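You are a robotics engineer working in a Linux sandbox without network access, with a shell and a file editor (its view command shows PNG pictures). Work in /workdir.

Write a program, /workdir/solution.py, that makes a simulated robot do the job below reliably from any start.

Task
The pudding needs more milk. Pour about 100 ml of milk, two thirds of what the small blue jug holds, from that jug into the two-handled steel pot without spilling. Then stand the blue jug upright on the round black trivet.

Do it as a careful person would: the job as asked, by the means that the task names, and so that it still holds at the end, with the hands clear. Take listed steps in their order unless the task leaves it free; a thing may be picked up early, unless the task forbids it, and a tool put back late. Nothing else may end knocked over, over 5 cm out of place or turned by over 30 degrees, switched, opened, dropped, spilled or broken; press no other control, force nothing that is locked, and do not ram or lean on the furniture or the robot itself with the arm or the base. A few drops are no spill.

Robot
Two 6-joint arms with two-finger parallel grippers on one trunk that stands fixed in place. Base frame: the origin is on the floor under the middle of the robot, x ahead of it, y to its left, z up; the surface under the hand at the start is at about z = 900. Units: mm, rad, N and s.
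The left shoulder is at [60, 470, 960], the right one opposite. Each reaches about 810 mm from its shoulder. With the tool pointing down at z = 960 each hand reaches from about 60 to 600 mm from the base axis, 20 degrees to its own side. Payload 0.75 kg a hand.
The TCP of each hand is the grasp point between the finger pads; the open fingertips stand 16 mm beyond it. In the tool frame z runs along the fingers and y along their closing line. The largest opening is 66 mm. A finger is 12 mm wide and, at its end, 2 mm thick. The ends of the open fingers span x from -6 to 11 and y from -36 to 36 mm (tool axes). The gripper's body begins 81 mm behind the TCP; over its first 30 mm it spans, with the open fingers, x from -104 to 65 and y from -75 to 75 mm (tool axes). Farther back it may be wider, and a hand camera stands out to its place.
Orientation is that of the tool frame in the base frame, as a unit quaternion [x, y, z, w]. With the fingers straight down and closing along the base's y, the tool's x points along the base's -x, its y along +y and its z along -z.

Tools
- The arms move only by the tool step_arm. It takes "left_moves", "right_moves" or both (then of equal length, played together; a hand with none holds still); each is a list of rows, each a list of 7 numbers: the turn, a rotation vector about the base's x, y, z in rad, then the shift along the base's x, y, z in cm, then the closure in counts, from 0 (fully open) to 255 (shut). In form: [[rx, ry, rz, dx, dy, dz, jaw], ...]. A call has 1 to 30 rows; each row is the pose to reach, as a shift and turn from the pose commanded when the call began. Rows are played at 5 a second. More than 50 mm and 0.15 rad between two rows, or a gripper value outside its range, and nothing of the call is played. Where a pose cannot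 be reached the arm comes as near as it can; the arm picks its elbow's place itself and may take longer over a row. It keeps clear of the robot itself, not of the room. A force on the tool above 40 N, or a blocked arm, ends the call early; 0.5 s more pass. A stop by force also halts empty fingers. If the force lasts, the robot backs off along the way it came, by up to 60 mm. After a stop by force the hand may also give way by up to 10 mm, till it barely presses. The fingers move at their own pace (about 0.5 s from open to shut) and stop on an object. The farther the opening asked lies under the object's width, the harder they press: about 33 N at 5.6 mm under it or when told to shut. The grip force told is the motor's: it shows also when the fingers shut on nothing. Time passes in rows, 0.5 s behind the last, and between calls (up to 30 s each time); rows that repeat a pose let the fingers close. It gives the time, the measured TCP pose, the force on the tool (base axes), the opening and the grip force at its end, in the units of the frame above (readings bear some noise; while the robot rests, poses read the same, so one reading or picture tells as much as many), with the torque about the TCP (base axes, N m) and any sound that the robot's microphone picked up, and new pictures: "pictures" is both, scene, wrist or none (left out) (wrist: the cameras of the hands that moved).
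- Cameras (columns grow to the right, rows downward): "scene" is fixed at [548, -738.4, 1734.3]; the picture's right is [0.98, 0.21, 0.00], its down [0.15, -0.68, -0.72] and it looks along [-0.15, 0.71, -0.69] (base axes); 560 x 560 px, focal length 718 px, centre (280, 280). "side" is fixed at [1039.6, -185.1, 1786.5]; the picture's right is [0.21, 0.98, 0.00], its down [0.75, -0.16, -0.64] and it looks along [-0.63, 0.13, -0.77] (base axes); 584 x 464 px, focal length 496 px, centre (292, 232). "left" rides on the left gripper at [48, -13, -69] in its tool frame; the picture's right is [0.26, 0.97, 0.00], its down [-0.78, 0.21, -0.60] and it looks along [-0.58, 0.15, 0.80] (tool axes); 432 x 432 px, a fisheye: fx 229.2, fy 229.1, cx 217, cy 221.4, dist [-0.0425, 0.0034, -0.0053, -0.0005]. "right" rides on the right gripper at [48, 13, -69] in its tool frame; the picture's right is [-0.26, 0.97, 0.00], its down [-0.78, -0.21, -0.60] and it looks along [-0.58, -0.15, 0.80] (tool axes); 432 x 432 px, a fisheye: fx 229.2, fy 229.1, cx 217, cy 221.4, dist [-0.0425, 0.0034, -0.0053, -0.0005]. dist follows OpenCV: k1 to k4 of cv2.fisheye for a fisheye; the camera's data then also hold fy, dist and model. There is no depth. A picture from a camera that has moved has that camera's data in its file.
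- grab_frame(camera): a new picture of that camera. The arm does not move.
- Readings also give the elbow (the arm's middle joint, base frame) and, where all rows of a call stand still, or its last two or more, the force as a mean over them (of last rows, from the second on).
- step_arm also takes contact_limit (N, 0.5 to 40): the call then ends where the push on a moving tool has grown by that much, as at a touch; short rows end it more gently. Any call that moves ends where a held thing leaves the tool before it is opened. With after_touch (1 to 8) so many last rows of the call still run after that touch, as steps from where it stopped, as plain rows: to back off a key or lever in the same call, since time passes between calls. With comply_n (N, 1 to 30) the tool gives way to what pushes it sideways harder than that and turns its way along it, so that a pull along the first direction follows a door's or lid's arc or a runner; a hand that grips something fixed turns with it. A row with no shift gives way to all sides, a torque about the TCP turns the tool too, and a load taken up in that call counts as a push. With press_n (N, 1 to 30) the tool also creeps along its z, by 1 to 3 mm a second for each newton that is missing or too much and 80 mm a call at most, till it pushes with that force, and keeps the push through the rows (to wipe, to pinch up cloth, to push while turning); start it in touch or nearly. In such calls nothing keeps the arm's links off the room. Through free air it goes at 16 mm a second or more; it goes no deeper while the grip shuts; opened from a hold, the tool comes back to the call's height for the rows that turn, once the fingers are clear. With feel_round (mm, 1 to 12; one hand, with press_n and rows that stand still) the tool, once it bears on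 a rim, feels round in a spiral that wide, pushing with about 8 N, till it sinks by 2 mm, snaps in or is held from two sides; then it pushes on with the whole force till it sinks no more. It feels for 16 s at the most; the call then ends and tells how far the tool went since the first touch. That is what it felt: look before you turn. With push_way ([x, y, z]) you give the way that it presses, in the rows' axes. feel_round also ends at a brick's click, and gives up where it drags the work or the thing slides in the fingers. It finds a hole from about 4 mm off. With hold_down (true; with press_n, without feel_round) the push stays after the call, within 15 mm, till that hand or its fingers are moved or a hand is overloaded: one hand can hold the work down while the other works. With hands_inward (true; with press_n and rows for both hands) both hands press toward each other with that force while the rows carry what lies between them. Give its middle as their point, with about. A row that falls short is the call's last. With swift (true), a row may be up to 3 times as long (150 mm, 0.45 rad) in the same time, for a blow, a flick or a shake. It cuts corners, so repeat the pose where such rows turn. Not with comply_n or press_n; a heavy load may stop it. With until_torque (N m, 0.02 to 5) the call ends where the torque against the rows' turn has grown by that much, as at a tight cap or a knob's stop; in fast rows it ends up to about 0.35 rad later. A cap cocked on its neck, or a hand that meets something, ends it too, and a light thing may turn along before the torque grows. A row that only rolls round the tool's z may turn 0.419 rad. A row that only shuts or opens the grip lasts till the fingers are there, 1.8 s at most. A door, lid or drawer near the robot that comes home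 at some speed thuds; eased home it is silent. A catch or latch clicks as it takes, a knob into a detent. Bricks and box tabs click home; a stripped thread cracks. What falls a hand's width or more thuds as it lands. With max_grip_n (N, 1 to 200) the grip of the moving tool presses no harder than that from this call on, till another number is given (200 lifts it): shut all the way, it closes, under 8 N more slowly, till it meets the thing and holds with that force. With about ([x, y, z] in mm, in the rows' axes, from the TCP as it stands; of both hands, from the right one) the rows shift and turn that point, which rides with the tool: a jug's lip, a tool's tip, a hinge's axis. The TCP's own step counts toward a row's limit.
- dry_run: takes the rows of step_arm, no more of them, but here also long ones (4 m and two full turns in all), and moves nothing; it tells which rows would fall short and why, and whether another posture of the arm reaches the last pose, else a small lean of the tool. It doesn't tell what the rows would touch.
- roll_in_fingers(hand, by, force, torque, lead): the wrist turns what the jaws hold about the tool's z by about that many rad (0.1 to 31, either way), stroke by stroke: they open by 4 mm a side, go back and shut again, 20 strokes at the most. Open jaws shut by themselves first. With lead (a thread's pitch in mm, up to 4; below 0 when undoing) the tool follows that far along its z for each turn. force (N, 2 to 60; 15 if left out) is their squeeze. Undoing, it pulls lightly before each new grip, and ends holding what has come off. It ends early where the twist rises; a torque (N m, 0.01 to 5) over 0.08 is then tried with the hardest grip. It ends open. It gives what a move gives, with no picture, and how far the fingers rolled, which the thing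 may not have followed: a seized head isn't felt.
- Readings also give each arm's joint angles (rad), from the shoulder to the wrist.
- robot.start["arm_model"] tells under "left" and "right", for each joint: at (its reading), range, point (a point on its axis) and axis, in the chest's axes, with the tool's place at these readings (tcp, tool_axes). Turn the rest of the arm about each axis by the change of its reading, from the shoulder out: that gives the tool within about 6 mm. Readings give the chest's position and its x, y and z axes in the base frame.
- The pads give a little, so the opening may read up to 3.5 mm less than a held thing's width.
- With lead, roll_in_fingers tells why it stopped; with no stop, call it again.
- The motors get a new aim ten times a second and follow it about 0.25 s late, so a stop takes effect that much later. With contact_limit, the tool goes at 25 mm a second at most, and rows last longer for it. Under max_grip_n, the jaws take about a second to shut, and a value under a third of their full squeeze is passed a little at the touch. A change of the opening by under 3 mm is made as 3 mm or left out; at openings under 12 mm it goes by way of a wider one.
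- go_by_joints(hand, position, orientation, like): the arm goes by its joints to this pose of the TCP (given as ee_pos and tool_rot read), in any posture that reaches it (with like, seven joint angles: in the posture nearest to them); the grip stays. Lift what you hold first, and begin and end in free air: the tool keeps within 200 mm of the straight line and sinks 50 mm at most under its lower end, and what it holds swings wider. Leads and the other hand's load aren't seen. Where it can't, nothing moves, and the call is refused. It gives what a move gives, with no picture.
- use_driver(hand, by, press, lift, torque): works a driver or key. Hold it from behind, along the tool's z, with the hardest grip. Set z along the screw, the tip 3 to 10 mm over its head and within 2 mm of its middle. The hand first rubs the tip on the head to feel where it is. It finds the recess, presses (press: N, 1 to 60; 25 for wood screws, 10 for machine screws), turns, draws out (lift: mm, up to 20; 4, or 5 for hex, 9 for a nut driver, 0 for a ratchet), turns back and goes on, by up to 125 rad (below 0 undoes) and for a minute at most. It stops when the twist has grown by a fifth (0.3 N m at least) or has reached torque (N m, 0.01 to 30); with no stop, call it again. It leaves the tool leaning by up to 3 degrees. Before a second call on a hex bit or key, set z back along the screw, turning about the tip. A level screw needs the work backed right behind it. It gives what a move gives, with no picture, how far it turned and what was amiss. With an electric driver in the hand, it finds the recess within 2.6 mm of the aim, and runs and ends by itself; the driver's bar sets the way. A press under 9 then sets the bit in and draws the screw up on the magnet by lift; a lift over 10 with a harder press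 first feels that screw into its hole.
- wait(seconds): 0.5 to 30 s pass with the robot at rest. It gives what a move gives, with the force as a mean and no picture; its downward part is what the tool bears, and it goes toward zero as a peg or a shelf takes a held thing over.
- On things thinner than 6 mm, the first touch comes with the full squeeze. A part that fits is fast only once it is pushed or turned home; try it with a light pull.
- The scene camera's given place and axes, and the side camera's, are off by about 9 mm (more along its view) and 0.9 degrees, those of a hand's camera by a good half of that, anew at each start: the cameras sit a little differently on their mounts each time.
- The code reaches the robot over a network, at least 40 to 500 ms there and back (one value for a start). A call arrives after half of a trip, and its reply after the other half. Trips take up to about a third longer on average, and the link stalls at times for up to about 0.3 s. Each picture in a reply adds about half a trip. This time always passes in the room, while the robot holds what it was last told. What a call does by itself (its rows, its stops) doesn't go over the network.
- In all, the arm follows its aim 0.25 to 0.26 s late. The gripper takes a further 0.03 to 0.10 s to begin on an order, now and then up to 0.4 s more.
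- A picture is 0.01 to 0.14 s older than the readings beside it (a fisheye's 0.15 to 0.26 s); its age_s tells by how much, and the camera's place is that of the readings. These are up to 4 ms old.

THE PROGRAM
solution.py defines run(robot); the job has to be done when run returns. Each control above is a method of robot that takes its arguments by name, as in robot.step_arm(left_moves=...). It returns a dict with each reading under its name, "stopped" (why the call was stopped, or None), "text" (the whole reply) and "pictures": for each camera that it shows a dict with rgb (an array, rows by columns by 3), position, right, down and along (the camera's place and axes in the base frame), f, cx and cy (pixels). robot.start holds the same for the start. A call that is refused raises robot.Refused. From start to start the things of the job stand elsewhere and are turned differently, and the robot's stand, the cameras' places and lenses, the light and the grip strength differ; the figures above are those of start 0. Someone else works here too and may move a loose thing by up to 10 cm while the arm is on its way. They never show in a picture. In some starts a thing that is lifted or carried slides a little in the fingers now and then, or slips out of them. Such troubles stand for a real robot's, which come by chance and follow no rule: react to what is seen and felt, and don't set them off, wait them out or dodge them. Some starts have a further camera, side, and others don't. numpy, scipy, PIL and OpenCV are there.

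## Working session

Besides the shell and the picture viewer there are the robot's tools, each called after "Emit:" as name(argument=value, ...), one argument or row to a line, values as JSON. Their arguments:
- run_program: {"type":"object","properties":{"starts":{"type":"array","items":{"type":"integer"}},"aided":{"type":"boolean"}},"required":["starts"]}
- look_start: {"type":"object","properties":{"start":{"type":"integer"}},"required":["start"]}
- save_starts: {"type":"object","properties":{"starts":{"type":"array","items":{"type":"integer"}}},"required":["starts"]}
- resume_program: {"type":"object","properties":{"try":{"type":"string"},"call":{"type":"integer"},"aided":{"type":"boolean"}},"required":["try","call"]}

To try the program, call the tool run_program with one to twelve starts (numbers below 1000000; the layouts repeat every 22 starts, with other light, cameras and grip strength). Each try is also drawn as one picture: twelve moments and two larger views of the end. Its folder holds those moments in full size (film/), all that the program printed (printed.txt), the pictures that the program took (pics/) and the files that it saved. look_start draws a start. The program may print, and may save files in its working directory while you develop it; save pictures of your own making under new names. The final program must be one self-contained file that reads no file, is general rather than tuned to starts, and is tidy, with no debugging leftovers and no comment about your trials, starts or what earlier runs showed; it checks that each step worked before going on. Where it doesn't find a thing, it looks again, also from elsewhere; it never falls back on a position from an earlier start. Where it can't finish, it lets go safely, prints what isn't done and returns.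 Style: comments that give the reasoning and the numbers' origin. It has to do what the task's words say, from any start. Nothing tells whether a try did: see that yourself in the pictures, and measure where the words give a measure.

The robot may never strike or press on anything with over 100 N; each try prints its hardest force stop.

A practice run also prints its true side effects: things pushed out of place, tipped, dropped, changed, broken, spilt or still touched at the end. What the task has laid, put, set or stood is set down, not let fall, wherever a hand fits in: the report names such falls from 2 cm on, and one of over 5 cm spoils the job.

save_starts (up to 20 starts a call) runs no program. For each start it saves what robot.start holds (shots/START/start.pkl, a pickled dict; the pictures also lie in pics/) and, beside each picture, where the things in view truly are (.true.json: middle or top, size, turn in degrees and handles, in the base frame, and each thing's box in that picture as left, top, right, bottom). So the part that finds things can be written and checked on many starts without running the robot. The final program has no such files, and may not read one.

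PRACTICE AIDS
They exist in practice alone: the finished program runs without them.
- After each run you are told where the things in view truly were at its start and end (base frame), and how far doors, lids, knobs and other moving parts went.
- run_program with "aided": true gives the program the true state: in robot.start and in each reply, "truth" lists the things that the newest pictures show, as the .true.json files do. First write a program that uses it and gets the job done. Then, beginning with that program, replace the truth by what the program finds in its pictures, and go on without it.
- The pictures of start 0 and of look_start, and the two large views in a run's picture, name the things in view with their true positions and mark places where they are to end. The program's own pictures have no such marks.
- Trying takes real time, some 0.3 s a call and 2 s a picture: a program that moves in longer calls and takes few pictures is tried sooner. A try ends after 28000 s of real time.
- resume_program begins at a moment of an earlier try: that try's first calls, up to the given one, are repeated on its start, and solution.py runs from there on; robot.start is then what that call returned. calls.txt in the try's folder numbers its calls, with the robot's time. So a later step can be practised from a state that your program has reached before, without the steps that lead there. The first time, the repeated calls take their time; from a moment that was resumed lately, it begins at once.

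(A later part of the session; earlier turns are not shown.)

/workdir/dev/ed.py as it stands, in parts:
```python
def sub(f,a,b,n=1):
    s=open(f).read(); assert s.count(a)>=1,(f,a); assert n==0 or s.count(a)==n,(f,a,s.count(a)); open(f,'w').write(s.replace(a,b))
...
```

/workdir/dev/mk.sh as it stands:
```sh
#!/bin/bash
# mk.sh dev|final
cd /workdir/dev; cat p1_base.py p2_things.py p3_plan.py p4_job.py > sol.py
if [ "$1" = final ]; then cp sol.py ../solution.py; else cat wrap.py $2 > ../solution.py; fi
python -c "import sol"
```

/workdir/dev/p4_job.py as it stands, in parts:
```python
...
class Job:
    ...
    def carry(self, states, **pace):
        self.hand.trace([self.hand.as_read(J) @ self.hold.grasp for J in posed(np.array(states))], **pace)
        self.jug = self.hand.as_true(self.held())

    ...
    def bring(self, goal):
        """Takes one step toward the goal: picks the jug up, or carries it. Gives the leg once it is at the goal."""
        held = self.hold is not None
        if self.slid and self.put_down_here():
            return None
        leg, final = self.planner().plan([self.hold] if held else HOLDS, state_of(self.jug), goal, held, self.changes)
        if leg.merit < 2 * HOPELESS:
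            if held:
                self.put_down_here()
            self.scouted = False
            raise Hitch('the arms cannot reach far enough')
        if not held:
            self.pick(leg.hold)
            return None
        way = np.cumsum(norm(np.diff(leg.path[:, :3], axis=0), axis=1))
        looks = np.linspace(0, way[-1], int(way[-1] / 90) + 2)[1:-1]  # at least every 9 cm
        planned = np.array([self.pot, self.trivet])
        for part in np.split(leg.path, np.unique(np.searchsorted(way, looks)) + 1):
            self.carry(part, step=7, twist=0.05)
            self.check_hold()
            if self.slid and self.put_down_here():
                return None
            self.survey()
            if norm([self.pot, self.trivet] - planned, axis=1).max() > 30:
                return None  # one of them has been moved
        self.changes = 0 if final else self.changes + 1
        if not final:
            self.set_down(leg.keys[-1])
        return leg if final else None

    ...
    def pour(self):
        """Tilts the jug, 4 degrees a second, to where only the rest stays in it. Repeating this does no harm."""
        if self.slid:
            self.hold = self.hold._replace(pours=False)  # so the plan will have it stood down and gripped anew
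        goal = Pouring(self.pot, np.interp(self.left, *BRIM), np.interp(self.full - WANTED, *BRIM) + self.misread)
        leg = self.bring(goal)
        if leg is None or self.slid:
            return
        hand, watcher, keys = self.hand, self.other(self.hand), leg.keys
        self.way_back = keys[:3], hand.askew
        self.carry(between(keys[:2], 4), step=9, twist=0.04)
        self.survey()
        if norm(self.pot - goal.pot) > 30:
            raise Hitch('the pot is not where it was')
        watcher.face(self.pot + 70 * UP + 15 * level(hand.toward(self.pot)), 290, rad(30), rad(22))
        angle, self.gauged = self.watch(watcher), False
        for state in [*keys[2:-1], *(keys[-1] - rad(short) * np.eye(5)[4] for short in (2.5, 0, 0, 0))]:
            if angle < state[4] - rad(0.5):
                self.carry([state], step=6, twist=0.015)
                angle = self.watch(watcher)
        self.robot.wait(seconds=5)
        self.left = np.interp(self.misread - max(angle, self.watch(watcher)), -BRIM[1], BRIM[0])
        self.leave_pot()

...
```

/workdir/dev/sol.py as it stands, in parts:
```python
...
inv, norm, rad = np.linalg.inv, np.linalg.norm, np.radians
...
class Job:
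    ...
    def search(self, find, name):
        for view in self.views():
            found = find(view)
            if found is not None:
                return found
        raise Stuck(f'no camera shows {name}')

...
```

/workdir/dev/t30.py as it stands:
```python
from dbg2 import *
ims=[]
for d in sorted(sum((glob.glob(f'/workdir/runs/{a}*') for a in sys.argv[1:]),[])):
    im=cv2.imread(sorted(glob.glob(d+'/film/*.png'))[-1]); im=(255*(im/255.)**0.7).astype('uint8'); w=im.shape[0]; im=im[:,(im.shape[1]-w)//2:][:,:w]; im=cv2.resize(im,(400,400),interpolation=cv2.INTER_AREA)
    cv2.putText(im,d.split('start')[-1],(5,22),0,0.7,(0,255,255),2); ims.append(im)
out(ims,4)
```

View /workdir/dev/out.png

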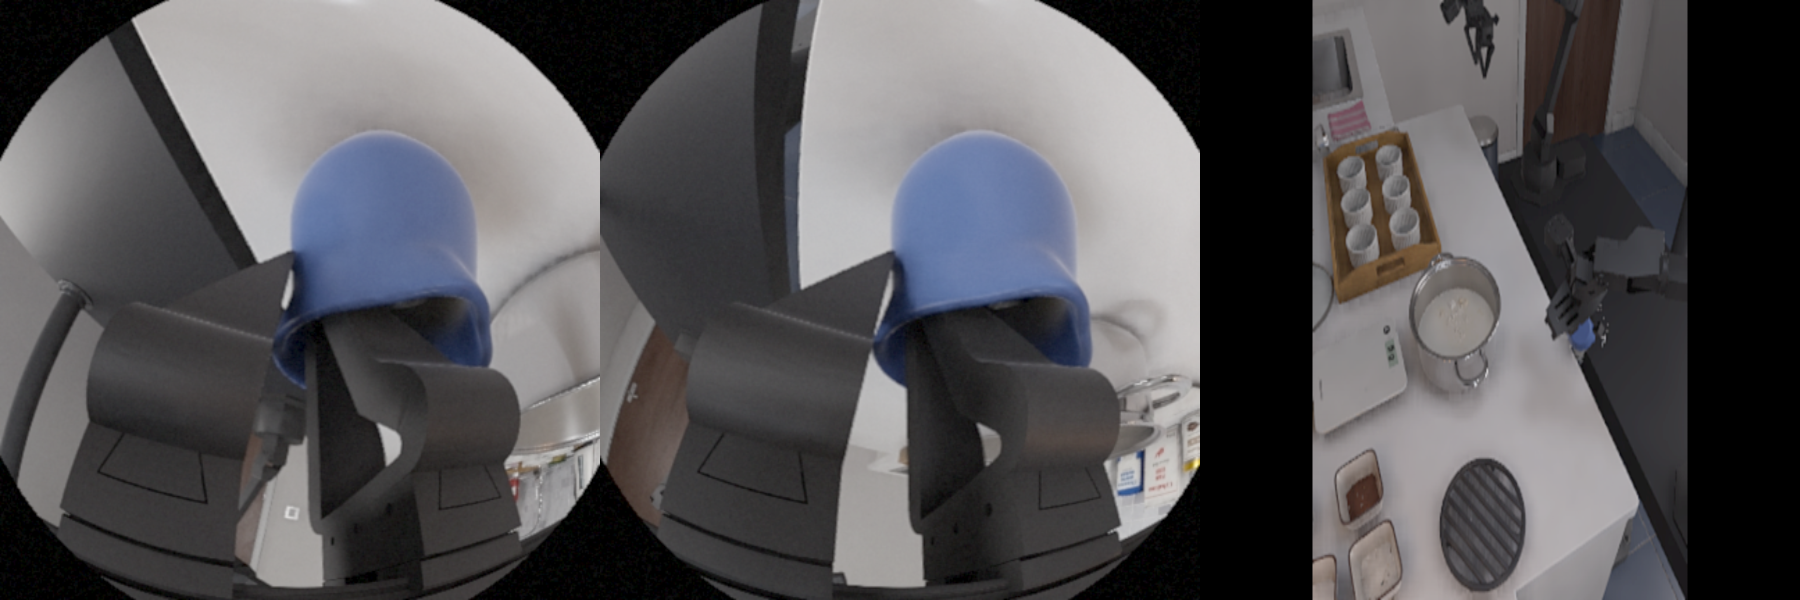

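```bash
cd /workdir/runs; python - <<'EOF'
import glob,re,numpy as np
rows=[]
for f in sorted(glob.glob('0[2-4]*/log.txt')):
    L=open(f).read().split('\n'); S=[]
    for i,l in enumerate(L):
        m=re.search(r'survey \w+ pot \[([^\]]*)\] trivet (\[[^\]]*\]|None)',l)
        if m: S.append((i,np.array(m.group(1).split(),float)))
        if ' watch ' in l and len(S)>1: break
    else: continue
    k=max(j for j,l in enumerate(L[:S[-1][0]]) if ' plan ' in l)
    before=[p for i,p in S if i<k][-1]; rows.append((np.linalg.norm(S[-1][1]-before),f.split('/')[0]))
d=np.array([r[0] for r in rows]); print(len(d),np.percentile(d,[50,75,90,95,100])); print(sorted(rows)[::-1][:10])
EOF
grep -l "pot is not where" */printed.txt; grep -h "Hitch" 03[4-9]*/printed.txt 04*/printed.txt | sort | uniq -c; ls -d 03[4-9]* 04* | wc -l
```

```text
41 [ 4.47213595  8.48528137 14.4222051  18.97366596 26.        ]
[(np.float64(26.0), '043_start233'), (np.float64(20.8806130178211), '039_start161'), (np.float64(18.973665961010276), '022_start33'), (np.float64(16.1245154965971), '039_start165'), (np.float64(14.422205101855956), '023_start33'), (np.float64(13.416407864998739), '027_start123'), (np.float64(12.165525060596439), '020_start19'), (np.float64(10.198039027185569), '031_start124'), (np.float64(10.198039027185569), '030_start149'), (np.float64(10.198039027185569), '022_start23')]
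013_start5/printed.txt
015_start7/printed.txt
021_start16/printed.txt
042_start233/printed.txt
      1 Hitch: stopped in row 11 (left hand): the held thing left the tool; the commanded pose is now the measured one.
      1 Hitch: the jug has slipped out of the fingers.
      1 Hitch: the pot is not where it was.
55
```

```bash
cd /workdir/dev; cat ed.py; python - <<'EOF'
from ed import sub
sub('p4_job.py','''        way = np.cumsum(norm(np.diff(leg.path[:, :3], axis=0), axis=1))
        looks = np.linspace(0, way[-1], int(way[-1] / 90) + 2)[1:-1]  # at least every 9 cm
        planned = np.array([self.pot, self.trivet])
        for part in np.split(leg.path, np.unique(np.searchsorted(way, looks)) + 1):
            self.carry(part, step=7, twist=0.05)
''','''        step, twist = 7, 0.05  # mm and rad a row: slow enough for the milk not to slop
        rows = np.cumsum(norm(np.diff(leg.path[:, :4], axis=0) / [step, step, step, twist], axis=1))
        looks = np.linspace(0, rows[-1], int(rows[-1] / 13) + 2)[1:-1]  # about every 3 s, so a slide is seen soon
        planned = np.array([self.pot, self.trivet])
        for part in np.split(leg.path, np.unique(np.searchsorted(rows, looks)) + 1):
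            self.carry(part, step=step, twist=twist)
''')
sub('p4_job.py','''        if norm(self.pot - goal.pot) > 30:
''','''        if norm(self.pot - goal.pot) > 40:  # the fixed cameras may disagree by 3 cm; the lip is 6 cm inside the rim
''')
EOF
./mk.sh final; awk 'length>120' ../solution.py | wc -l; diff final_v5.py ../solution.py; cp ../solution.py final_v6.py; md5sum ../solution.py
```

```text
def sub(f,a,b,n=1):
    s=open(f).read(); assert s.count(a)>=1,(f,a); assert n==0 or s.count(a)==n,(f,a,s.count(a)); open(f,'w').write(s.replace(a,b))
def cut(f,a,b,new):
    s=open(f).read(); i=s.index(a); j=len(s) if b is None else s.index(b,i); open(f,'w').write(s[:i]+new+s[j:])
0
1282,1283c1282,1284
<         way = np.cumsum(norm(np.diff(leg.path[:, :3], axis=0), axis=1))
<         looks = np.linspace(0, way[-1], int(way[-1] / 90) + 2)[1:-1]  # at least every 9 cm
---
>         step, twist = 7, 0.05  # mm and rad a row: slow enough for the milk not to slop
>         rows = np.cumsum(norm(np.diff(leg.path[:, :4], axis=0) / [step, step, step, twist], axis=1))
>         looks = np.linspace(0, rows[-1], int(rows[-1] / 13) + 2)[1:-1]  # about every 3 s, so a slide is seen soon
1285,1286c1286,1287
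<         for part in np.split(leg.path, np.unique(np.searchsorted(way, looks)) + 1):
<             self.carry(part, step=7, twist=0.05)
---
>         for part in np.split(leg.path, np.unique(np.searchsorted(rows, looks)) + 1):
>             self.carry(part, step=step, twist=twist)
1348c1349
<         if norm(self.pot - goal.pot) > 30:
---
>         if norm(self.pot - goal.pot) > 40:  # the fixed cameras may disagree by 3 cm; the lip is 6 cm inside the rim
8f9abe056b7135471033b6e7c5e2f574  ../solution.py
```

```bash
cd /workdir/dev; python t30.py 042; cp out.png end042.png; python t29.py 042; cp out.png milk042.png
```

```text
042_start220 [('003', 153), ('171', 54)]
042_start221 [('003', 149), ('057', None), ('197', 45)]
042_start222 [('004', 148), ('111', 57), ('160', 57), ('201', 55)]
042_start223 [('003', 151), ('013', None), ('181', 48), ('186', 46), ('227', 47)]
042_start224 [('003', 149), ('161', 47)]
042_start225 [('003', 151), ('102', 46), ('106', 51), ('111', 52)]
042_start226 [('003', 150), ('175', 51), ('183', None), ('227', None)]
042_start227 [('003', 150), ('114', 150), ('203', 48), ('209', None)]
042_start228 [('004', 146), ('115', 124), ('247', 51), ('252', 48)]
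042_start229 [('003', 150), ('113', None), ('117', 54)]
042_start230 [('003', 150)]
042_start233 [('003', 148), ('183', 45), ('236', None), ('269', None), ('318', None)]
```

View /workdir/dev/end042.png

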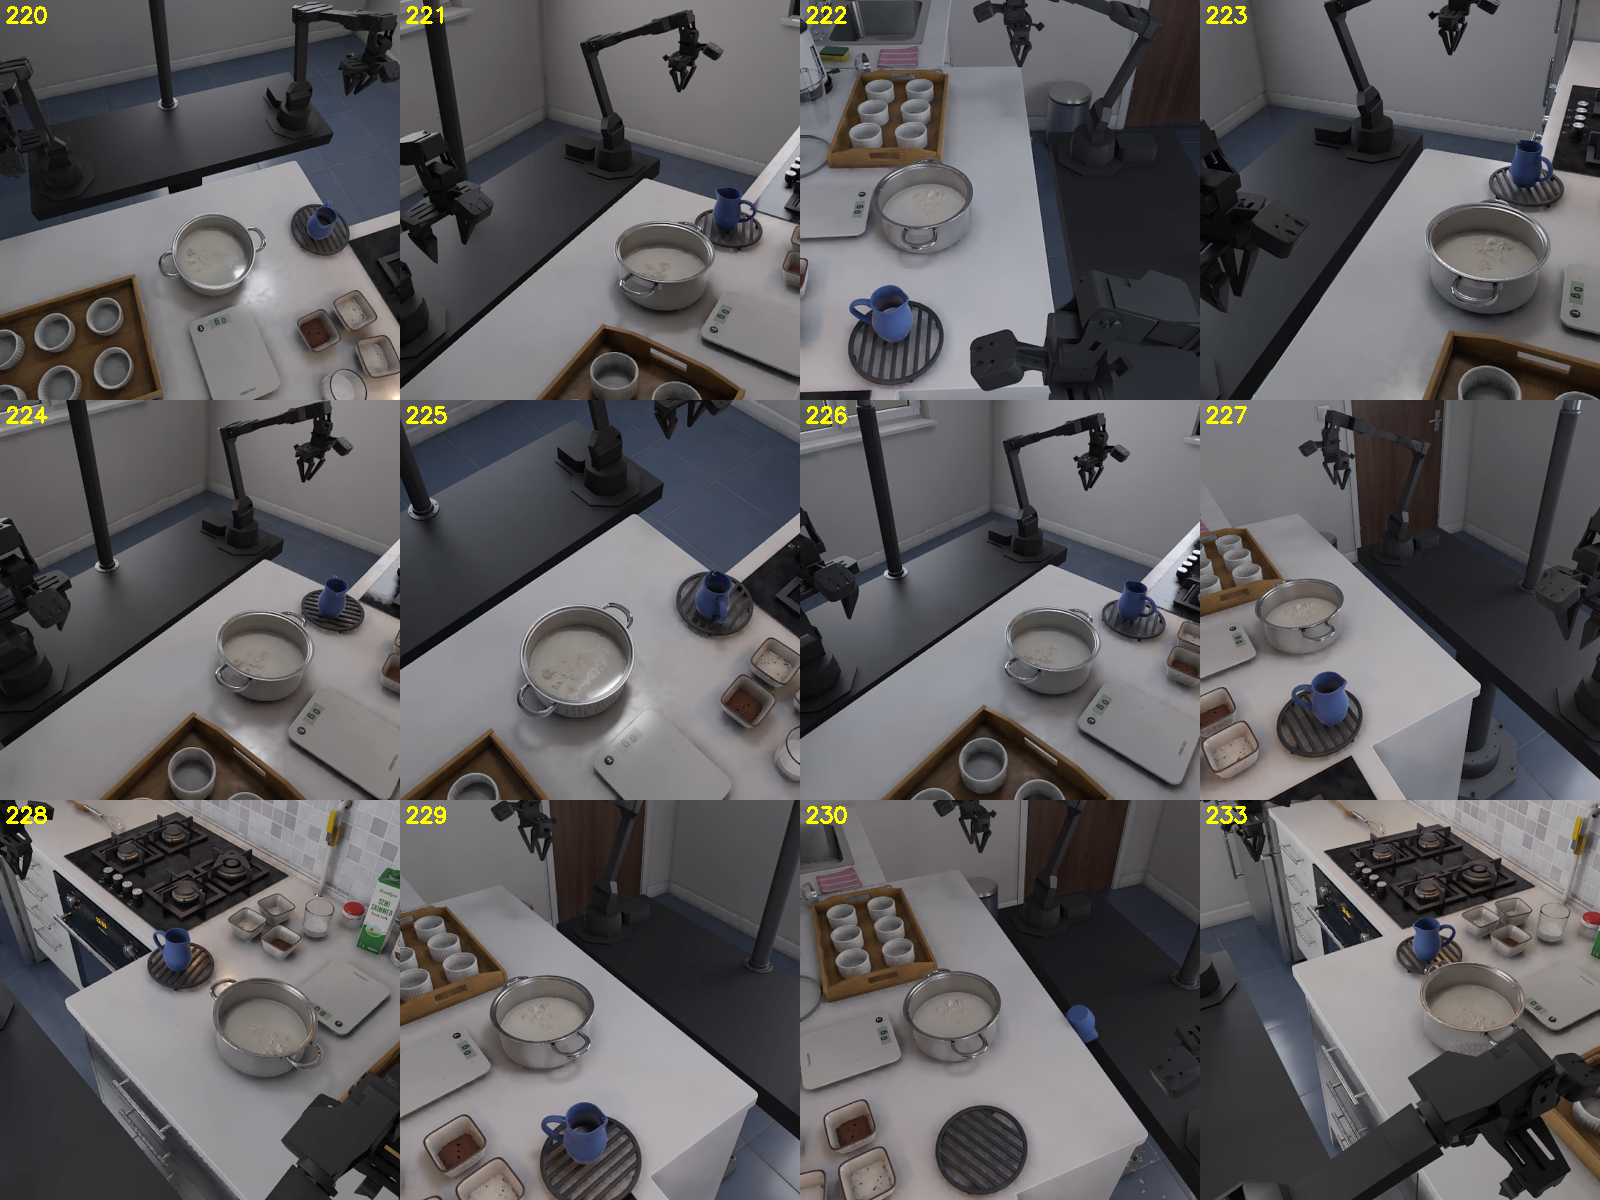

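View /workdir/dev/milk042.png

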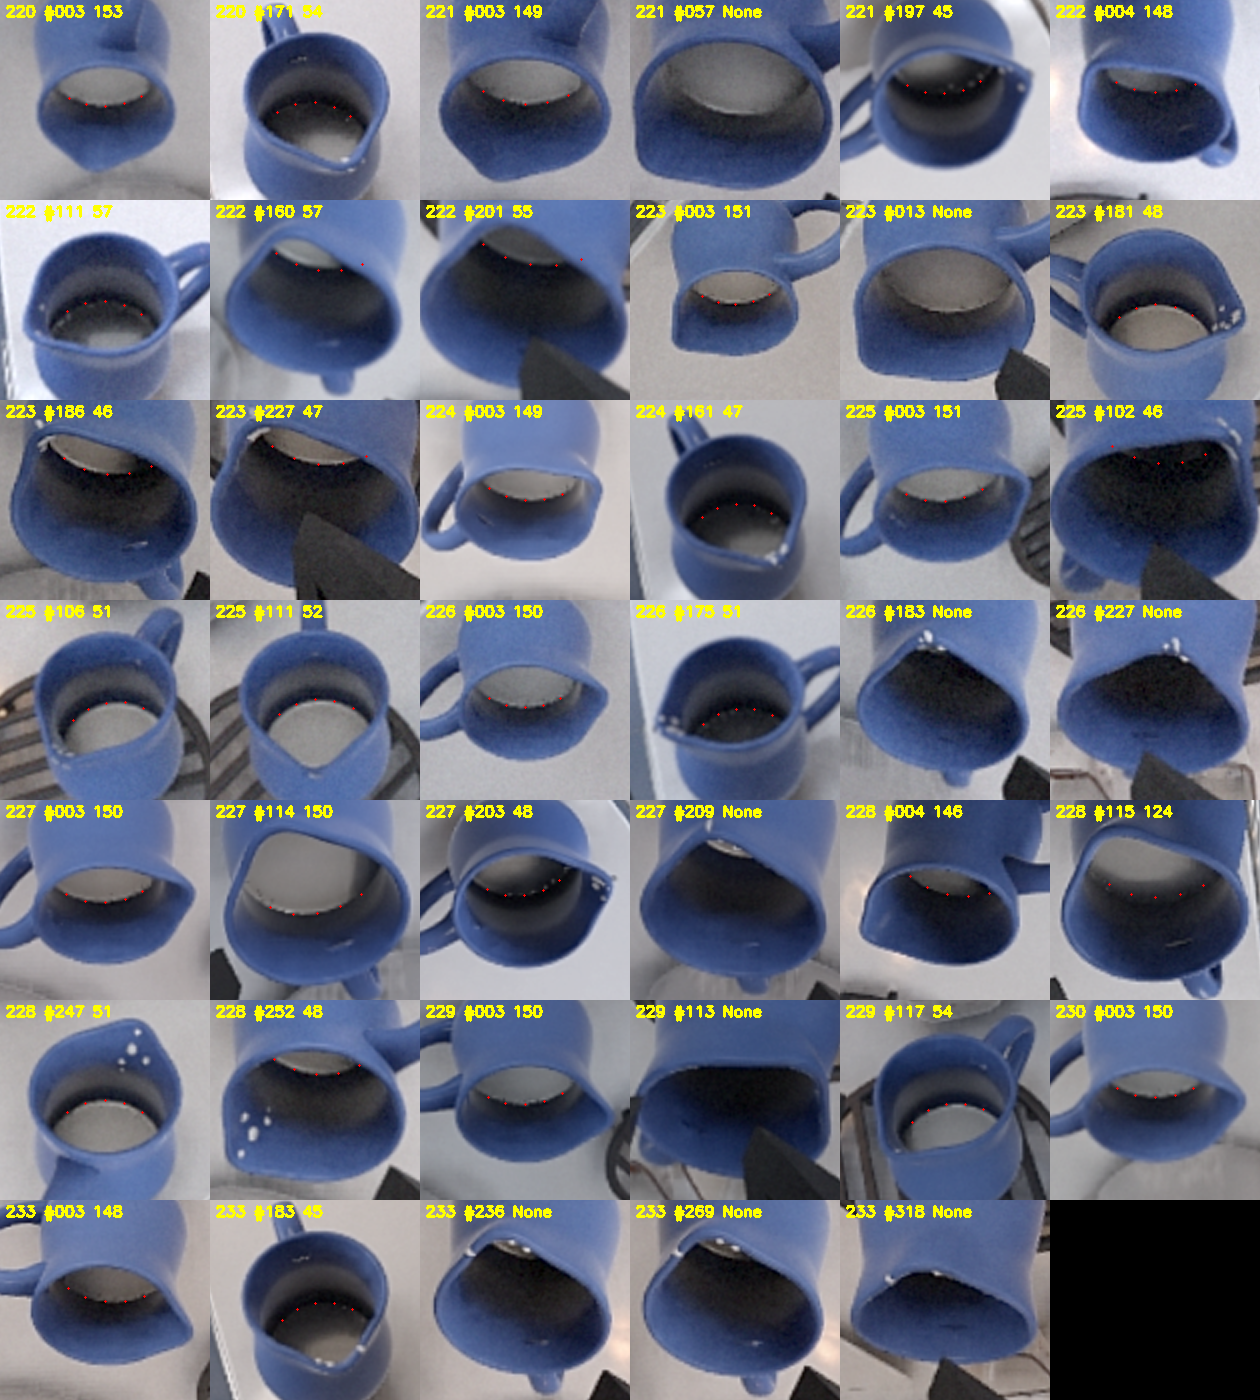

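Emit:
run_program(
  starts=[231,232,234,235,236,237,238,239,240,241,242,243],
)

```text
start 231: the program ran to its end; ended at 352 s after 202 calls; force stops 0; side effects: none; picture: runs/045_start231/film.png
truly, at the start (base frame, mm): milk jug middle [299.0, 29.0, 950.0], turned -82.0 degrees; steel pot middle [528.0, -118.0, 951.0], turned 95.0 degrees; trivet top [544.0, 201.0, 918.0], turned -12.0 degrees; ramekin middle [597.0, -525.0, 932.0], turned -53.0 degrees; trivet middle [544.0, 201.0, 909.0], turned -12.0 degrees; ramekin middle [597.0, -395.0, 932.0], turned -90.0 degrees; ramekin middle [597.0, -655.0, 932.0], turned -16.0 degrees; wooden tray middle [662.0, -525.0, 931.0], turned -90.0 degrees
truly, at the end (base frame, mm): milk jug middle [542.0, 191.0, 968.0], turned 115.0 degrees; steel pot middle [528.0, -118.0, 951.0], turned 95.0 degrees; trivet top [544.0, 201.0, 918.0], turned -12.0 degrees; ramekin middle [597.0, -525.0, 932.0], turned -53.0 degrees; ramekin middle [597.0, -395.0, 932.0], turned -90.0 degrees; ramekin middle [597.0, -655.0, 932.0], turned -16.0 degrees; front right knob middle [643.0, 567.0, 921.0], turned to 0.0 degrees (shut 0.0, open 160.0); wooden tray middle [662.0, -525.0, 931.0], turned -90.0 degrees
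truly, parts that move: top baking drawer unit drawer slides from 0 (shut) to 470 (open) mm: 0 at the start, 0 to 0 on the way, 0 at the end; oven temperature dial turns from 0 (shut) to 260 (open) degrees: 0 at the start, 0 to 0 on the way, 0 at the end; front right knob turns from 0 (shut) to 160 (open) degrees: 0 at the start, 0 to 0 on the way, 0 at the end; back right knob turns from 0 (shut) to 160 (open) degrees: 0 at the start, 0 to 0 on the way, 0 at the end; second baking drawer unit drawer slides from 0 (shut) to 470 (open) mm: 0 at the start, 0 to 0 on the way, 0 at the end; kitchen scale tare button slides from 0 (shut) to 2 (open) mm: -0 at the start, -0 to -0 on the way, -0 at the end
Done: about 103 of 100 ml are poured.
Done: the jug stands upright on the trivet.

start 232: the program ran to its end; ended at 559 s after 331 calls; force stops 0; side effects: none; picture: runs/045_start232/film.png
truly, at the start (base frame, mm): milk jug middle [377.0, 150.0, 950.0], turned -86.0 degrees; steel pot middle [532.0, -85.0, 951.0], turned 89.0 degrees; trivet top [605.0, 209.0, 918.0], turned -94.0 degrees; ramekin middle [597.0, -445.0, 932.0], turned -90.0 degrees; ramekin middle [597.0, -575.0, 932.0], turned -53.0 degrees; trivet middle [605.0, 209.0, 909.0], turned -94.0 degrees; ramekin middle [597.0, -705.0, 932.0], turned -16.0 degrees; wooden tray middle [662.0, -575.0, 931.0], turned -90.0 degrees
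truly, at the end (base frame, mm): milk jug middle [625.0, 183.0, 968.0], turned -14.0 degrees; steel pot middle [532.0, -85.0, 951.0], turned 90.0 degrees; trivet top [605.0, 209.0, 918.0], turned -94.0 degrees; ramekin middle [597.0, -445.0, 932.0], turned -90.0 degrees; ramekin middle [597.0, -575.0, 932.0], turned -53.0 degrees; front right knob middle [643.0, 517.0, 921.0], turned to 0.0 degrees (shut 0.0, open 160.0); back right knob middle [643.0, 570.0, 921.0], turned to 0.0 degrees (shut 0.0, open 160.0)
truly, parts that move: top baking drawer unit drawer slides from 0 (shut) to 470 (open) mm: 0 at the start, 0 to 0 on the way, 0 at the end; oven temperature dial turns from 0 (shut) to 260 (open) degrees: 0 at the start, 0 to 0 on the way, 0 at the end; front right knob turns from 0 (shut) to 160 (open) degrees: 0 at the start, 0 to 0 on the way, 0 at the end; back right knob turns from 0 (shut) to 160 (open) degrees: 0 at the start, 0 to 0 on the way, 0 at the end; back left knob turns from 0 (shut) to 160 (open) degrees: 0 at the start, 0 to 0 on the way, 0 at the end; second baking drawer unit drawer slides from 0 (shut) to 470 (open) mm: 0 at the start, 0 to 0 on the way, 0 at the end; kitchen scale tare button slides from 0 (shut) to 2 (open) mm: -0 at the start, -0 to -0 on the way, -0 at the end; front left knob turns from 0 (shut) to 160 (open) degrees: 0 at the start, 0 to 0 on the way, 0 at the end
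The jug has slid in the fingers and needs a new grip.
The jug has slid in the fingers and needs a new grip.
The jug has slid in the fingers and needs a new grip.
Done: about 102 of 100 ml are poured.
Done: the jug stands upright on the trivet.

start 234: the program ran to its end; ended at 388 s after 246 calls; force stops 0; side effects: none; picture: runs/045_start234/film.png
truly, at the start (base frame, mm): milk jug middle [345.0, 129.0, 950.0], turned -84.0 degrees; steel pot middle [530.0, -120.0, 951.0], turned -90.0 degrees; trivet top [556.0, 227.0, 918.0], turned -90.0 degrees; ramekin middle [597.0, -445.0, 932.0], turned -90.0 degrees; ramekin middle [597.0, -575.0, 932.0], turned -53.0 degrees; trivet middle [556.0, 227.0, 909.0], turned -90.0 degrees; ramekin middle [597.0, -705.0, 932.0], turned -16.0 degrees; wooden tray middle [662.0, -575.0, 931.0], turned -90.0 degrees
truly, at the end (base frame, mm): milk jug middle [577.0, 215.0, 968.0], turned 14.0 degrees; steel pot middle [530.0, -120.0, 951.0], turned -90.0 degrees; ramekin middle [597.0, -445.0, 932.0], turned -90.0 degrees; ramekin middle [597.0, -575.0, 932.0], turned -53.0 degrees; front right knob middle [643.0, 517.0, 921.0], turned to 0.0 degrees (shut 0.0, open 160.0); oven temperature dial middle [535.0, 431.0, 808.0], turned to 0.0 degrees (shut 0.0, open 260.0); back right knob middle [643.0, 570.0, 921.0], turned to 0.0 degrees (shut 0.0, open 160.0); trivet middle [556.0, 227.0, 909.0], turned -90.0 degrees
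truly, parts that move: top baking drawer unit drawer slides from 0 (shut) to 470 (open) mm: 0 at the start, 0 to 0 on the way, 0 at the end; front right knob turns from 0 (shut) to 160 (open) degrees: 0 at the start, 0 to 0 on the way, 0 at the end; oven temperature dial turns from 0 (shut) to 260 (open) degrees: 0 at the start, 0 to 0 on the way, 0 at the end; back right knob turns from 0 (shut) to 160 (open) degrees: 0 at the start, 0 to 0 on the way, 0 at the end; back left knob turns from 0 (shut) to 160 (open) degrees: 0 at the start, 0 to 0 on the way, 0 at the end; second baking drawer unit drawer slides from 0 (shut) to 470 (open) mm: 0 at the start, 0 to 0 on the way, 0 at the end; kitchen scale tare button slides from 0 (shut) to 2 (open) mm: -0 at the start, -0 to -0 on the way, -0 at the end; front left knob turns from 0 (shut) to 160 (open) degrees: 0 at the start, 0 to 0 on the way, 0 at the end
The jug has slid in the fingers and needs a new grip.
Done: about 108 of 100 ml are poured.
Done: the jug stands upright on the trivet.

start 235: the program ran to its end; ended at 161 s after 98 calls; force stops 0; side effects: none; picture: runs/045_start235/film.png
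truly, at the start (base frame, mm): milk jug middle [370.0, 233.0, 950.0], turned -103.0 degrees; steel pot middle [530.0, -20.0, 951.0], turned -90.0 degrees; trivet top [598.0, 275.0, 918.0], turned 97.0 degrees; ramekin middle [597.0, -475.0, 932.0], turned -53.0 degrees; ramekin middle [597.0, -345.0, 932.0], turned -90.0 degrees; ramekin middle [597.0, -605.0, 932.0], turned -16.0 degrees; trivet middle [598.0, 275.0, 909.0], turned 97.0 degrees; wooden tray middle [662.0, -475.0, 931.0], turned -90.0 degrees
truly, at the end (base frame, mm): milk jug middle [602.0, 263.0, 968.0], turned -29.0 degrees; steel pot middle [530.0, -20.0, 951.0], turned -90.0 degrees; trivet top [598.0, 275.0, 918.0], turned 97.0 degrees; ramekin middle [597.0, -475.0, 932.0], turned -53.0 degrees; ramekin middle [597.0, -345.0, 932.0], turned -90.0 degrees; ramekin middle [597.0, -605.0, 932.0], turned -16.0 degrees; trivet middle [598.0, 275.0, 909.0], turned 97.0 degrees; front right knob middle [643.0, 617.0, 921.0], turned to 0.0 degrees (shut 0.0, open 160.0); wooden tray middle [662.0, -475.0, 931.0], turned -90.0 degrees
truly, parts that move: top baking drawer unit drawer slides from 0 (shut) to 470 (open) mm: 0 at the start, 0 to 0 on the way, 0 at the end; oven temperature dial turns from 0 (shut) to 260 (open) degrees: 0 at the start, 0 to 0 on the way, 0 at the end; front right knob turns from 0 (shut) to 160 (open) degrees: 0 at the start, 0 to 0 on the way, 0 at the end; second baking drawer unit drawer slides from 0 (shut) to 470 (open) mm: 0 at the start, 0 to 0 on the way, 0 at the end; kitchen scale tare button slides from 0 (shut) to 2 (open) mm: -0 at the start, -0 to -0 on the way, -0 at the end; back right knob turns from 0 (shut) to 160 (open) degrees: 0 at the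 start, 0 to 0 on the way, 0 at the end; back left knob turns from 0 (shut) to 160 (open) degrees: 0 at the start, 0 to 0 on the way, 0 at the end
Done: about 97 of 100 ml are poured.
Done: the jug stands upright on the trivet.

start 236: the program ran to its end; ended at 317 s after 210 calls; force stops 0; side effects: none; picture: runs/045_start236/film.png
truly, at the start (base frame, mm): milk jug middle [306.0, 164.0, 950.0], turned -72.0 degrees; steel pot middle [522.0, -106.0, 951.0], turned -89.0 degrees; trivet top [512.0, 241.0, 918.0], turned -101.0 degrees; trivet middle [512.0, 241.0, 909.0], turned -101.0 degrees; ramekin middle [597.0, -525.0, 932.0], turned -53.0 degrees; ramekin middle [597.0, -395.0, 932.0], turned -90.0 degrees; ramekin middle [597.0, -655.0, 932.0], turned -16.0 degrees; wooden tray middle [662.0, -525.0, 931.0], turned -90.0 degrees
truly, at the end (base frame, mm): milk jug middle [501.0, 248.0, 968.0], turned 135.0 degrees; steel pot middle [522.0, -106.0, 951.0], turned -89.0 degrees; ramekin middle [597.0, -525.0, 932.0], turned -53.0 degrees; ramekin middle [597.0, -395.0, 932.0], turned -90.0 degrees; trivet middle [512.0, 241.0, 909.0], turned -101.0 degrees; ramekin middle [597.0, -655.0, 932.0], turned -16.0 degrees; oven temperature dial middle [535.0, 481.0, 808.0], turned to 0.0 degrees (shut 0.0, open 260.0); front right knob middle [643.0, 567.0, 921.0], turned to 0.0 degrees (shut 0.0, open 160.0); back right knob middle [643.0, 620.0, 921.0], turned to 0.0 degrees (shut 0.0, open 160.0)
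truly, parts that move: top baking drawer unit drawer slides from 0 (shut) to 470 (open) mm: 0 at the start, 0 to 0 on the way, 0 at the end; oven temperature dial turns from 0 (shut) to 260 (open) degrees: 0 at the start, 0 to 0 on the way, 0 at the end; front right knob turns from 0 (shut) to 160 (open) degrees: 0 at the start, 0 to 0 on the way, 0 at the end; back right knob turns from 0 (shut) to 160 (open) degrees: 0 at the start, 0 to 0 on the way, 0 at the end; second baking drawer unit drawer slides from 0 (shut) to 470 (open) mm: 0 at the start, 0 to 0 on the way, 0 at the end; kitchen scale tare button slides from 0 (shut) to 2 (open) mm: -0 at the start, -0 to -0 on the way, -0 at the end; back left knob turns from 0 (shut) to 160 (open) degrees: 0 at the start, 0 to 0 on the way, 0 at the end
Done: about 106 of 100 ml are poured.
Done: the jug stands upright on the trivet.

start 237: the program ran to its end; ended at 304 s after 207 calls; force stops 0; side effects: none; picture: runs/045_start237/film.png
truly, at the start (base frame, mm): milk jug middle [353.0, 198.0, 950.0], turned 34.0 degrees; steel pot middle [530.0, -70.0, 951.0], turned -90.0 degrees; trivet top [591.0, 221.0, 918.0], turned -61.0 degrees; ramekin middle [597.0, -525.0, 932.0], turned -53.0 degrees; ramekin middle [597.0, -395.0, 932.0], turned -90.0 degrees; trivet middle [591.0, 221.0, 909.0], turned -61.0 degrees; ramekin middle [597.0, -655.0, 932.0], turned -16.0 degrees; wooden tray middle [662.0, -525.0, 931.0], turned -90.0 degrees
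truly, at the end (base frame, mm): milk jug middle [597.0, 211.0, 968.0], turned -16.0 degrees; steel pot middle [530.0, -70.0, 951.0], turned -90.0 degrees; ramekin middle [597.0, -525.0, 932.0], turned -53.0 degrees; ramekin middle [597.0, -395.0, 932.0], turned -90.0 degrees; ramekin middle [597.0, -655.0, 932.0], turned -16.0 degrees; front right knob middle [643.0, 567.0, 921.0], turned to 0.0 degrees (shut 0.0, open 160.0); back right knob middle [643.0, 620.0, 921.0], turned to 0.0 degrees (shut 0.0, open 160.0); wooden tray middle [662.0, -525.0, 931.0], turned -90.0 degrees
truly, parts that move: top baking drawer unit drawer slides from 0 (shut) to 470 (open) mm: 0 at the start, 0 to 0 on the way, 0 at the end; oven temperature dial turns from 0 (shut) to 260 (open) degrees: 0 at the start, 0 to 0 on the way, 0 at the end; front right knob turns from 0 (shut) to 160 (open) degrees: 0 at the start, 0 to 0 on the way, 0 at the end; back right knob turns from 0 (shut) to 160 (open) degrees: 0 at the start, 0 to 0 on the way, 0 at the end; second baking drawer unit drawer slides from 0 (shut) to 470 (open) mm: 0 at the start, 0 to 0 on the way, 0 at the end; kitchen scale tare button slides from 0 (shut) to 2 (open) mm: -0 at the start, -0 to -0 on the way, -0 at the end; back left knob turns from 0 (shut) to 160 (open) degrees: 0 at the start, 0 to 0 on the way, 0 at the end; front left knob turns from 0 (shut) to 160 (open) degrees: 0 at the start, 0 to 0 on the way, 0 at the end
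Done: about 90 of 100 ml are poured.
Done: the jug stands upright on the trivet.

start 238: the program ran to its end; ended at 213 s after 137 calls; force stops 0; side effects: none; picture: runs/045_start238/film.png
truly, at the start (base frame, mm): milk jug middle [370.0, 75.0, 950.0], turned -128.0 degrees; steel pot middle [580.0, -20.0, 951.0], turned -90.0 degrees; trivet top [657.0, 282.0, 918.0], turned 102.0 degrees; ramekin middle [647.0, -475.0, 932.0], turned -53.0 degrees; ramekin middle [647.0, -345.0, 932.0], turned -90.0 degrees; ramekin middle [647.0, -605.0, 932.0], turned -16.0 degrees
truly, at the end (base frame, mm): milk jug middle [650.0, 281.0, 968.0], turned -23.0 degrees; steel pot middle [580.0, -20.0, 951.0], turned -90.0 degrees; trivet top [657.0, 282.0, 918.0], turned 102.0 degrees; ramekin middle [647.0, -475.0, 932.0], turned -53.0 degrees; ramekin middle [647.0, -345.0, 932.0], turned -90.0 degrees; ramekin middle [647.0, -605.0, 932.0], turned -16.0 degrees
truly, parts that move: top baking drawer unit drawer slides from 0 (shut) to 470 (open) mm: 0 at the start, 0 to 0 on the way, 0 at the end; second baking drawer unit drawer slides from 0 (shut) to 470 (open) mm: 0 at the start, 0 to 0 on the way, 0 at the end; kitchen scale tare button slides from 0 (shut) to 2 (open) mm: -0 at the start, -0 to -0 on the way, -0 at the end; oven temperature dial turns from 0 (shut) to 260 (open) degrees: 0 at the start, 0 to 0 on the way, 0 at the end; front right knob turns from 0 (shut) to 160 (open) degrees: 0 at the start, 0 to 0 on the way, 0 at the end; back right knob turns from 0 (shut) to 160 (open) degrees: 0 at the start, 0 to 0 on the way, 0 at the end; back left knob turns from 0 (shut) to 160 (open) degrees: 0 at the start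, 0 to 0 on the way, 0 at the end
Done: about 97 of 100 ml are poured.
Done: the jug stands upright on the trivet.

start 239: the program ran to its end; ended at 298 s after 202 calls; force stops 0; side effects: none; picture: runs/045_start239/film.png
truly, at the start (base frame, mm): milk jug middle [289.0, 269.0, 950.0], turned 85.0 degrees; steel pot middle [530.0, -70.0, 951.0], turned -90.0 degrees; trivet top [537.0, 268.0, 918.0], turned -102.0 degrees; ramekin middle [597.0, -525.0, 932.0], turned -53.0 degrees; ramekin middle [597.0, -395.0, 932.0], turned -90.0 degrees; trivet middle [537.0, 268.0, 909.0], turned -102.0 degrees; ramekin middle [597.0, -655.0, 932.0], turned -16.0 degrees; wooden tray middle [662.0, -525.0, 931.0], turned -90.0 degrees
truly, at the end (base frame, mm): milk jug middle [538.0, 263.0, 968.0], turned 92.0 degrees; steel pot middle [530.0, -70.0, 951.0], turned -90.0 degrees; trivet top [537.0, 268.0, 918.0], turned -102.0 degrees; ramekin middle [597.0, -525.0, 932.0], turned -53.0 degrees; ramekin middle [597.0, -395.0, 932.0], turned -90.0 degrees; trivet middle [537.0, 268.0, 909.0], turned -102.0 degrees; ramekin middle [597.0, -655.0, 932.0], turned -16.0 degrees; oven temperature dial middle [535.0, 481.0, 808.0], turned to 0.0 degrees (shut 0.0, open 260.0); front right knob middle [643.0, 567.0, 921.0], turned to 0.0 degrees (shut 0.0, open 160.0); back right knob middle [643.0, 620.0, 921.0], turned to 0.0 degrees (shut 0.0, open 160.0)
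truly, parts that move: oven temperature dial turns from 0 (shut) to 260 (open) degrees: 0 at the start, 0 to 0 on the way, 0 at the end; front right knob turns from 0 (shut) to 160 (open) degrees: 0 at the start, 0 to 0 on the way, 0 at the end; back right knob turns from 0 (shut) to 160 (open) degrees: 0 at the start, 0 to 0 on the way, 0 at the end; top baking drawer unit drawer slides from 0 (shut) to 470 (open) mm: 0 at the start, 0 to 0 on the way, 0 at the end; second baking drawer unit drawer slides from 0 (shut) to 470 (open) mm: 0 at the start, 0 to 0 on the way, 0 at the end; kitchen scale tare button slides from 0 (shut) to 2 (open) mm: -0 at the start, -0 to -0 on the way, -0 at the end; back left knob turns from 0 (shut) to 160 (open) degrees: 0 at the start, 0 to 0 on the way, 0 at the end
Done: about 101 of 100 ml are poured.
Done: the jug stands upright on the trivet.

start 240: the program ran to its end; ended at 298 s after 197 calls; force stops 0; side effects: none; picture: runs/045_start240/film.png
truly, at the start (base frame, mm): milk jug middle [366.0, 143.0, 950.0], turned 130.0 degrees; steel pot middle [530.0, -120.0, 951.0], turned -90.0 degrees; trivet top [596.0, 197.0, 918.0], turned 156.0 degrees; ramekin middle [597.0, -445.0, 932.0], turned -90.0 degrees; ramekin middle [597.0, -575.0, 932.0], turned -53.0 degrees; front right knob middle [643.0, 517.0, 921.0], turned to 0.0 degrees (shut 0.0, open 160.0); oven temperature dial middle [535.0, 431.0, 808.0], turned to 0.0 degrees (shut 0.0, open 260.0); back right knob middle [643.0, 570.0, 921.0], turned to 0.0 degrees (shut 0.0, open 160.0); back left knob middle [643.0, 623.0, 921.0], turned to 0.0 degrees (shut 0.0, open 160.0); ramekin middle [597.0, -705.0, 932.0], turned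 -16.0 degrees; wooden tray middle [662.0, -575.0, 931.0], turned -90.0 degrees
truly, at the end (base frame, mm): milk jug middle [605.0, 195.0, 968.0], turned -18.0 degrees; steel pot middle [530.0, -120.0, 951.0], turned -90.0 degrees; trivet top [596.0, 197.0, 918.0], turned 156.0 degrees; ramekin middle [597.0, -445.0, 932.0], turned -90.0 degrees; ramekin middle [597.0, -575.0, 932.0], turned -53.0 degrees; front right knob middle [643.0, 517.0, 921.0], turned to 0.0 degrees (shut 0.0, open 160.0); oven temperature dial middle [535.0, 431.0, 808.0], turned to 0.0 degrees (shut 0.0, open 260.0); back right knob middle [643.0, 570.0, 921.0], turned to 0.0 degrees (shut 0.0, open 160.0)
truly, parts that move: front right knob turns from 0 (shut) to 160 (open) degrees: 0 at the start, 0 to 0 on the way, 0 at the end; oven temperature dial turns from 0 (shut) to 260 (open) degrees: 0 at the start, 0 to 0 on the way, 0 at the end; back right knob turns from 0 (shut) to 160 (open) degrees: 0 at the start, 0 to 0 on the way, 0 at the end; back left knob turns from 0 (shut) to 160 (open) degrees: 0 at the start, 0 to 0 on the way, 0 at the end; top baking drawer unit drawer slides from 0 (shut) to 470 (open) mm: 0 at the start, 0 to 0 on the way, 0 at the end; second baking drawer unit drawer slides from 0 (shut) to 470 (open) mm: 0 at the start, 0 to 0 on the way, 0 at the end; kitchen scale tare button slides from 0 (shut) to 2 (open) mm: -0 at the start, -0 to -0 on the way, -0 at the end; front left knob turns from 0 (shut) to 160 (open) degrees: 0 at the start, 0 to 0 on the way, 0 at the end
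The jug has slid in the fingers and needs a new grip.
Done: about 104 of 100 ml are poured.
Done: the jug stands upright on the trivet.

start 241: the program ran to its end; ended at 366 s after 244 calls; force stops 0; side effects: none; picture: runs/045_start241/film.png
truly, at the start (base frame, mm): milk jug middle [342.0, 76.0, 950.0], turned -74.0 degrees; steel pot middle [530.0, -70.0, 951.0], turned -90.0 degrees; trivet top [588.0, 245.0, 918.0], turned 24.0 degrees; ramekin middle [597.0, -525.0, 932.0], turned -53.0 degrees; ramekin middle [597.0, -395.0, 932.0], turned -90.0 degrees; trivet middle [588.0, 245.0, 909.0], turned 24.0 degrees; ramekin middle [597.0, -655.0, 932.0], turned -16.0 degrees; wooden tray middle [662.0, -525.0, 931.0], turned -90.0 degrees
truly, at the end (base frame, mm): milk jug middle [594.0, 228.0, 968.0], turned -40.0 degrees; steel pot middle [530.0, -70.0, 951.0], turned -90.0 degrees; ramekin middle [597.0, -525.0, 932.0], turned -53.0 degrees; ramekin middle [597.0, -395.0, 932.0], turned -90.0 degrees; ramekin middle [597.0, -655.0, 932.0], turned -16.0 degrees; oven temperature dial middle [535.0, 481.0, 808.0], turned to 0.0 degrees (shut 0.0, open 260.0); front right knob middle [643.0, 567.0, 921.0], turned to 0.0 degrees (shut 0.0, open 160.0); trivet middle [588.0, 245.0, 909.0], turned 24.0 degrees; wooden tray middle [662.0, -525.0, 931.0], turned -90.0 degrees; back right knob middle [643.0, 620.0, 921.0], turned to 0.0 degrees (shut 0.0, open 160.0)
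truly, parts that move: top baking drawer unit drawer slides from 0 (shut) to 470 (open) mm: 0 at the start, 0 to 0 on the way, 0 at the end; oven temperature dial turns from 0 (shut) to 260 (open) degrees: 0 at the start, 0 to 0 on the way, 0 at the end; front right knob turns from 0 (shut) to 160 (open) degrees: 0 at the start, 0 to 0 on the way, 0 at the end; back right knob turns from 0 (shut) to 160 (open) degrees: 0 at the start, 0 to 0 on the way, 0 at the end; second baking drawer unit drawer slides from 0 (shut) to 470 (open) mm: 0 at the start, 0 to 0 on the way, 0 at the end; kitchen scale tare button slides from 0 (shut) to 2 (open) mm: -0 at the start, -0 to -0 on the way, -0 at the end; back left knob turns from 0 (shut) to 160 (open) degrees: 0 at the start, 0 to 0 on the way, 0 at the end
Done: about 95 of 100 ml are poured.
Done: the jug stands upright on the trivet.

start 242: the program ran to its end; ended at 467 s after 327 calls; force stops 0; side effects: none; picture: runs/045_start242/film.png
truly, at the start (base frame, mm): milk jug middle [365.0, 111.0, 950.0], turned 125.0 degrees; steel pot middle [580.0, -70.0, 951.0], turned -90.0 degrees; trivet top [584.0, 285.0, 918.0], turned 0.0 degrees; ramekin middle [647.0, -525.0, 932.0], turned -53.0 degrees; ramekin middle [647.0, -395.0, 932.0], turned -90.0 degrees; trivet middle [584.0, 285.0, 909.0], turned 0.0 degrees
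truly, at the end (base frame, mm): milk jug middle [606.0, 260.0, 968.0], turned 3.0 degrees; steel pot middle [580.0, -70.0, 951.0], turned -90.0 degrees; trivet top [584.0, 285.0, 918.0], turned 0.0 degrees; trivet middle [584.0, 285.0, 909.0], turned 0.0 degrees; ramekin middle [647.0, -525.0, 932.0], turned -53.0 degrees; ramekin middle [647.0, -395.0, 932.0], turned -90.0 degrees
truly, parts that move: top baking drawer unit drawer slides from 0 (shut) to 470 (open) mm: 0 at the start, 0 to 0 on the way, 0 at the end; second baking drawer unit drawer slides from 0 (shut) to 470 (open) mm: 0 at the start, 0 to 0 on the way, 0 at the end; kitchen scale tare button slides from 0 (shut) to 2 (open) mm: -0 at the start, -0 to -0 on the way, -0 at the end; oven temperature dial turns from 0 (shut) to 260 (open) degrees: 0 at the start, 0 to 0 on the way, 0 at the end; front right knob turns from 0 (shut) to 160 (open) degrees: 0 at the start, 0 to 0 on the way, 0 at the end; back right knob turns from 0 (shut) to 160 (open) degrees: 0 at the start, 0 to 0 on the way, 0 at the end; back left knob turns from 0 (shut) to 160 (open) degrees: 0 at the start, 0 to 0 on the way, 0 at the end
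The jug has slid in the fingers and needs a new grip.
The jug has slid in the fingers and needs a new grip.
Done: about 98 of 100 ml are poured.
Done: the jug stands upright on the trivet.

start 243: the program ran to its end; ended at 386 s after 244 calls; force stops 0; side effects: none; picture: runs/045_start243/film.png
truly, at the start (base frame, mm): milk jug middle [326.0, 171.0, 950.0], turned 116.0 degrees; steel pot middle [530.0, -70.0, 951.0], turned -90.0 degrees; trivet top [582.0, 215.0, 918.0], turned 109.0 degrees; ramekin middle [597.0, -525.0, 932.0], turned -53.0 degrees; ramekin middle [597.0, -395.0, 932.0], turned -90.0 degrees; ramekin middle [597.0, -655.0, 932.0], turned -16.0 degrees; trivet middle [582.0, 215.0, 909.0], turned 109.0 degrees; wooden tray middle [662.0, -525.0, 931.0], turned -90.0 degrees
truly, at the end (base frame, mm): milk jug middle [591.0, 215.0, 968.0], turned -13.0 degrees; steel pot middle [530.0, -70.0, 951.0], turned -90.0 degrees; trivet top [582.0, 215.0, 918.0], turned 109.0 degrees; ramekin middle [597.0, -525.0, 932.0], turned -53.0 degrees; ramekin middle [597.0, -395.0, 932.0], turned -90.0 degrees; ramekin middle [597.0, -655.0, 932.0], turned -16.0 degrees; oven temperature dial middle [535.0, 481.0, 808.0], turned to 0.0 degrees (shut 0.0, open 260.0); front right knob middle [643.0, 567.0, 921.0], turned to 0.0 degrees (shut 0.0, open 160.0)
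truly, parts that move: top baking drawer unit drawer slides from 0 (shut) to 470 (open) mm: 0 at the start, 0 to 0 on the way, 0 at the end; oven temperature dial turns from 0 (shut) to 260 (open) degrees: 0 at the start, 0 to 0 on the way, 0 at the end; front right knob turns from 0 (shut) to 160 (open) degrees: 0 at the start, 0 to 0 on the way, 0 at the end; back right knob turns from 0 (shut) to 160 (open) degrees: 0 at the start, 0 to 0 on the way, 0 at the end; second baking drawer unit drawer slides from 0 (shut) to 470 (open) mm: 0 at the start, 0 to 0 on the way, 0 at the end; kitchen scale tare button slides from 0 (shut) to 2 (open) mm: -0 at the start, -0 to -0 on the way, -0 at the end; back left knob turns from 0 (shut) to 160 (open) degrees: 0 at the start, 0 to 0 on the way, 0 at the end
The jug has slid in the fingers and needs a new grip.
Done: about 96 of 100 ml are poured.
Done: the jug stands upright on the trivet.
```

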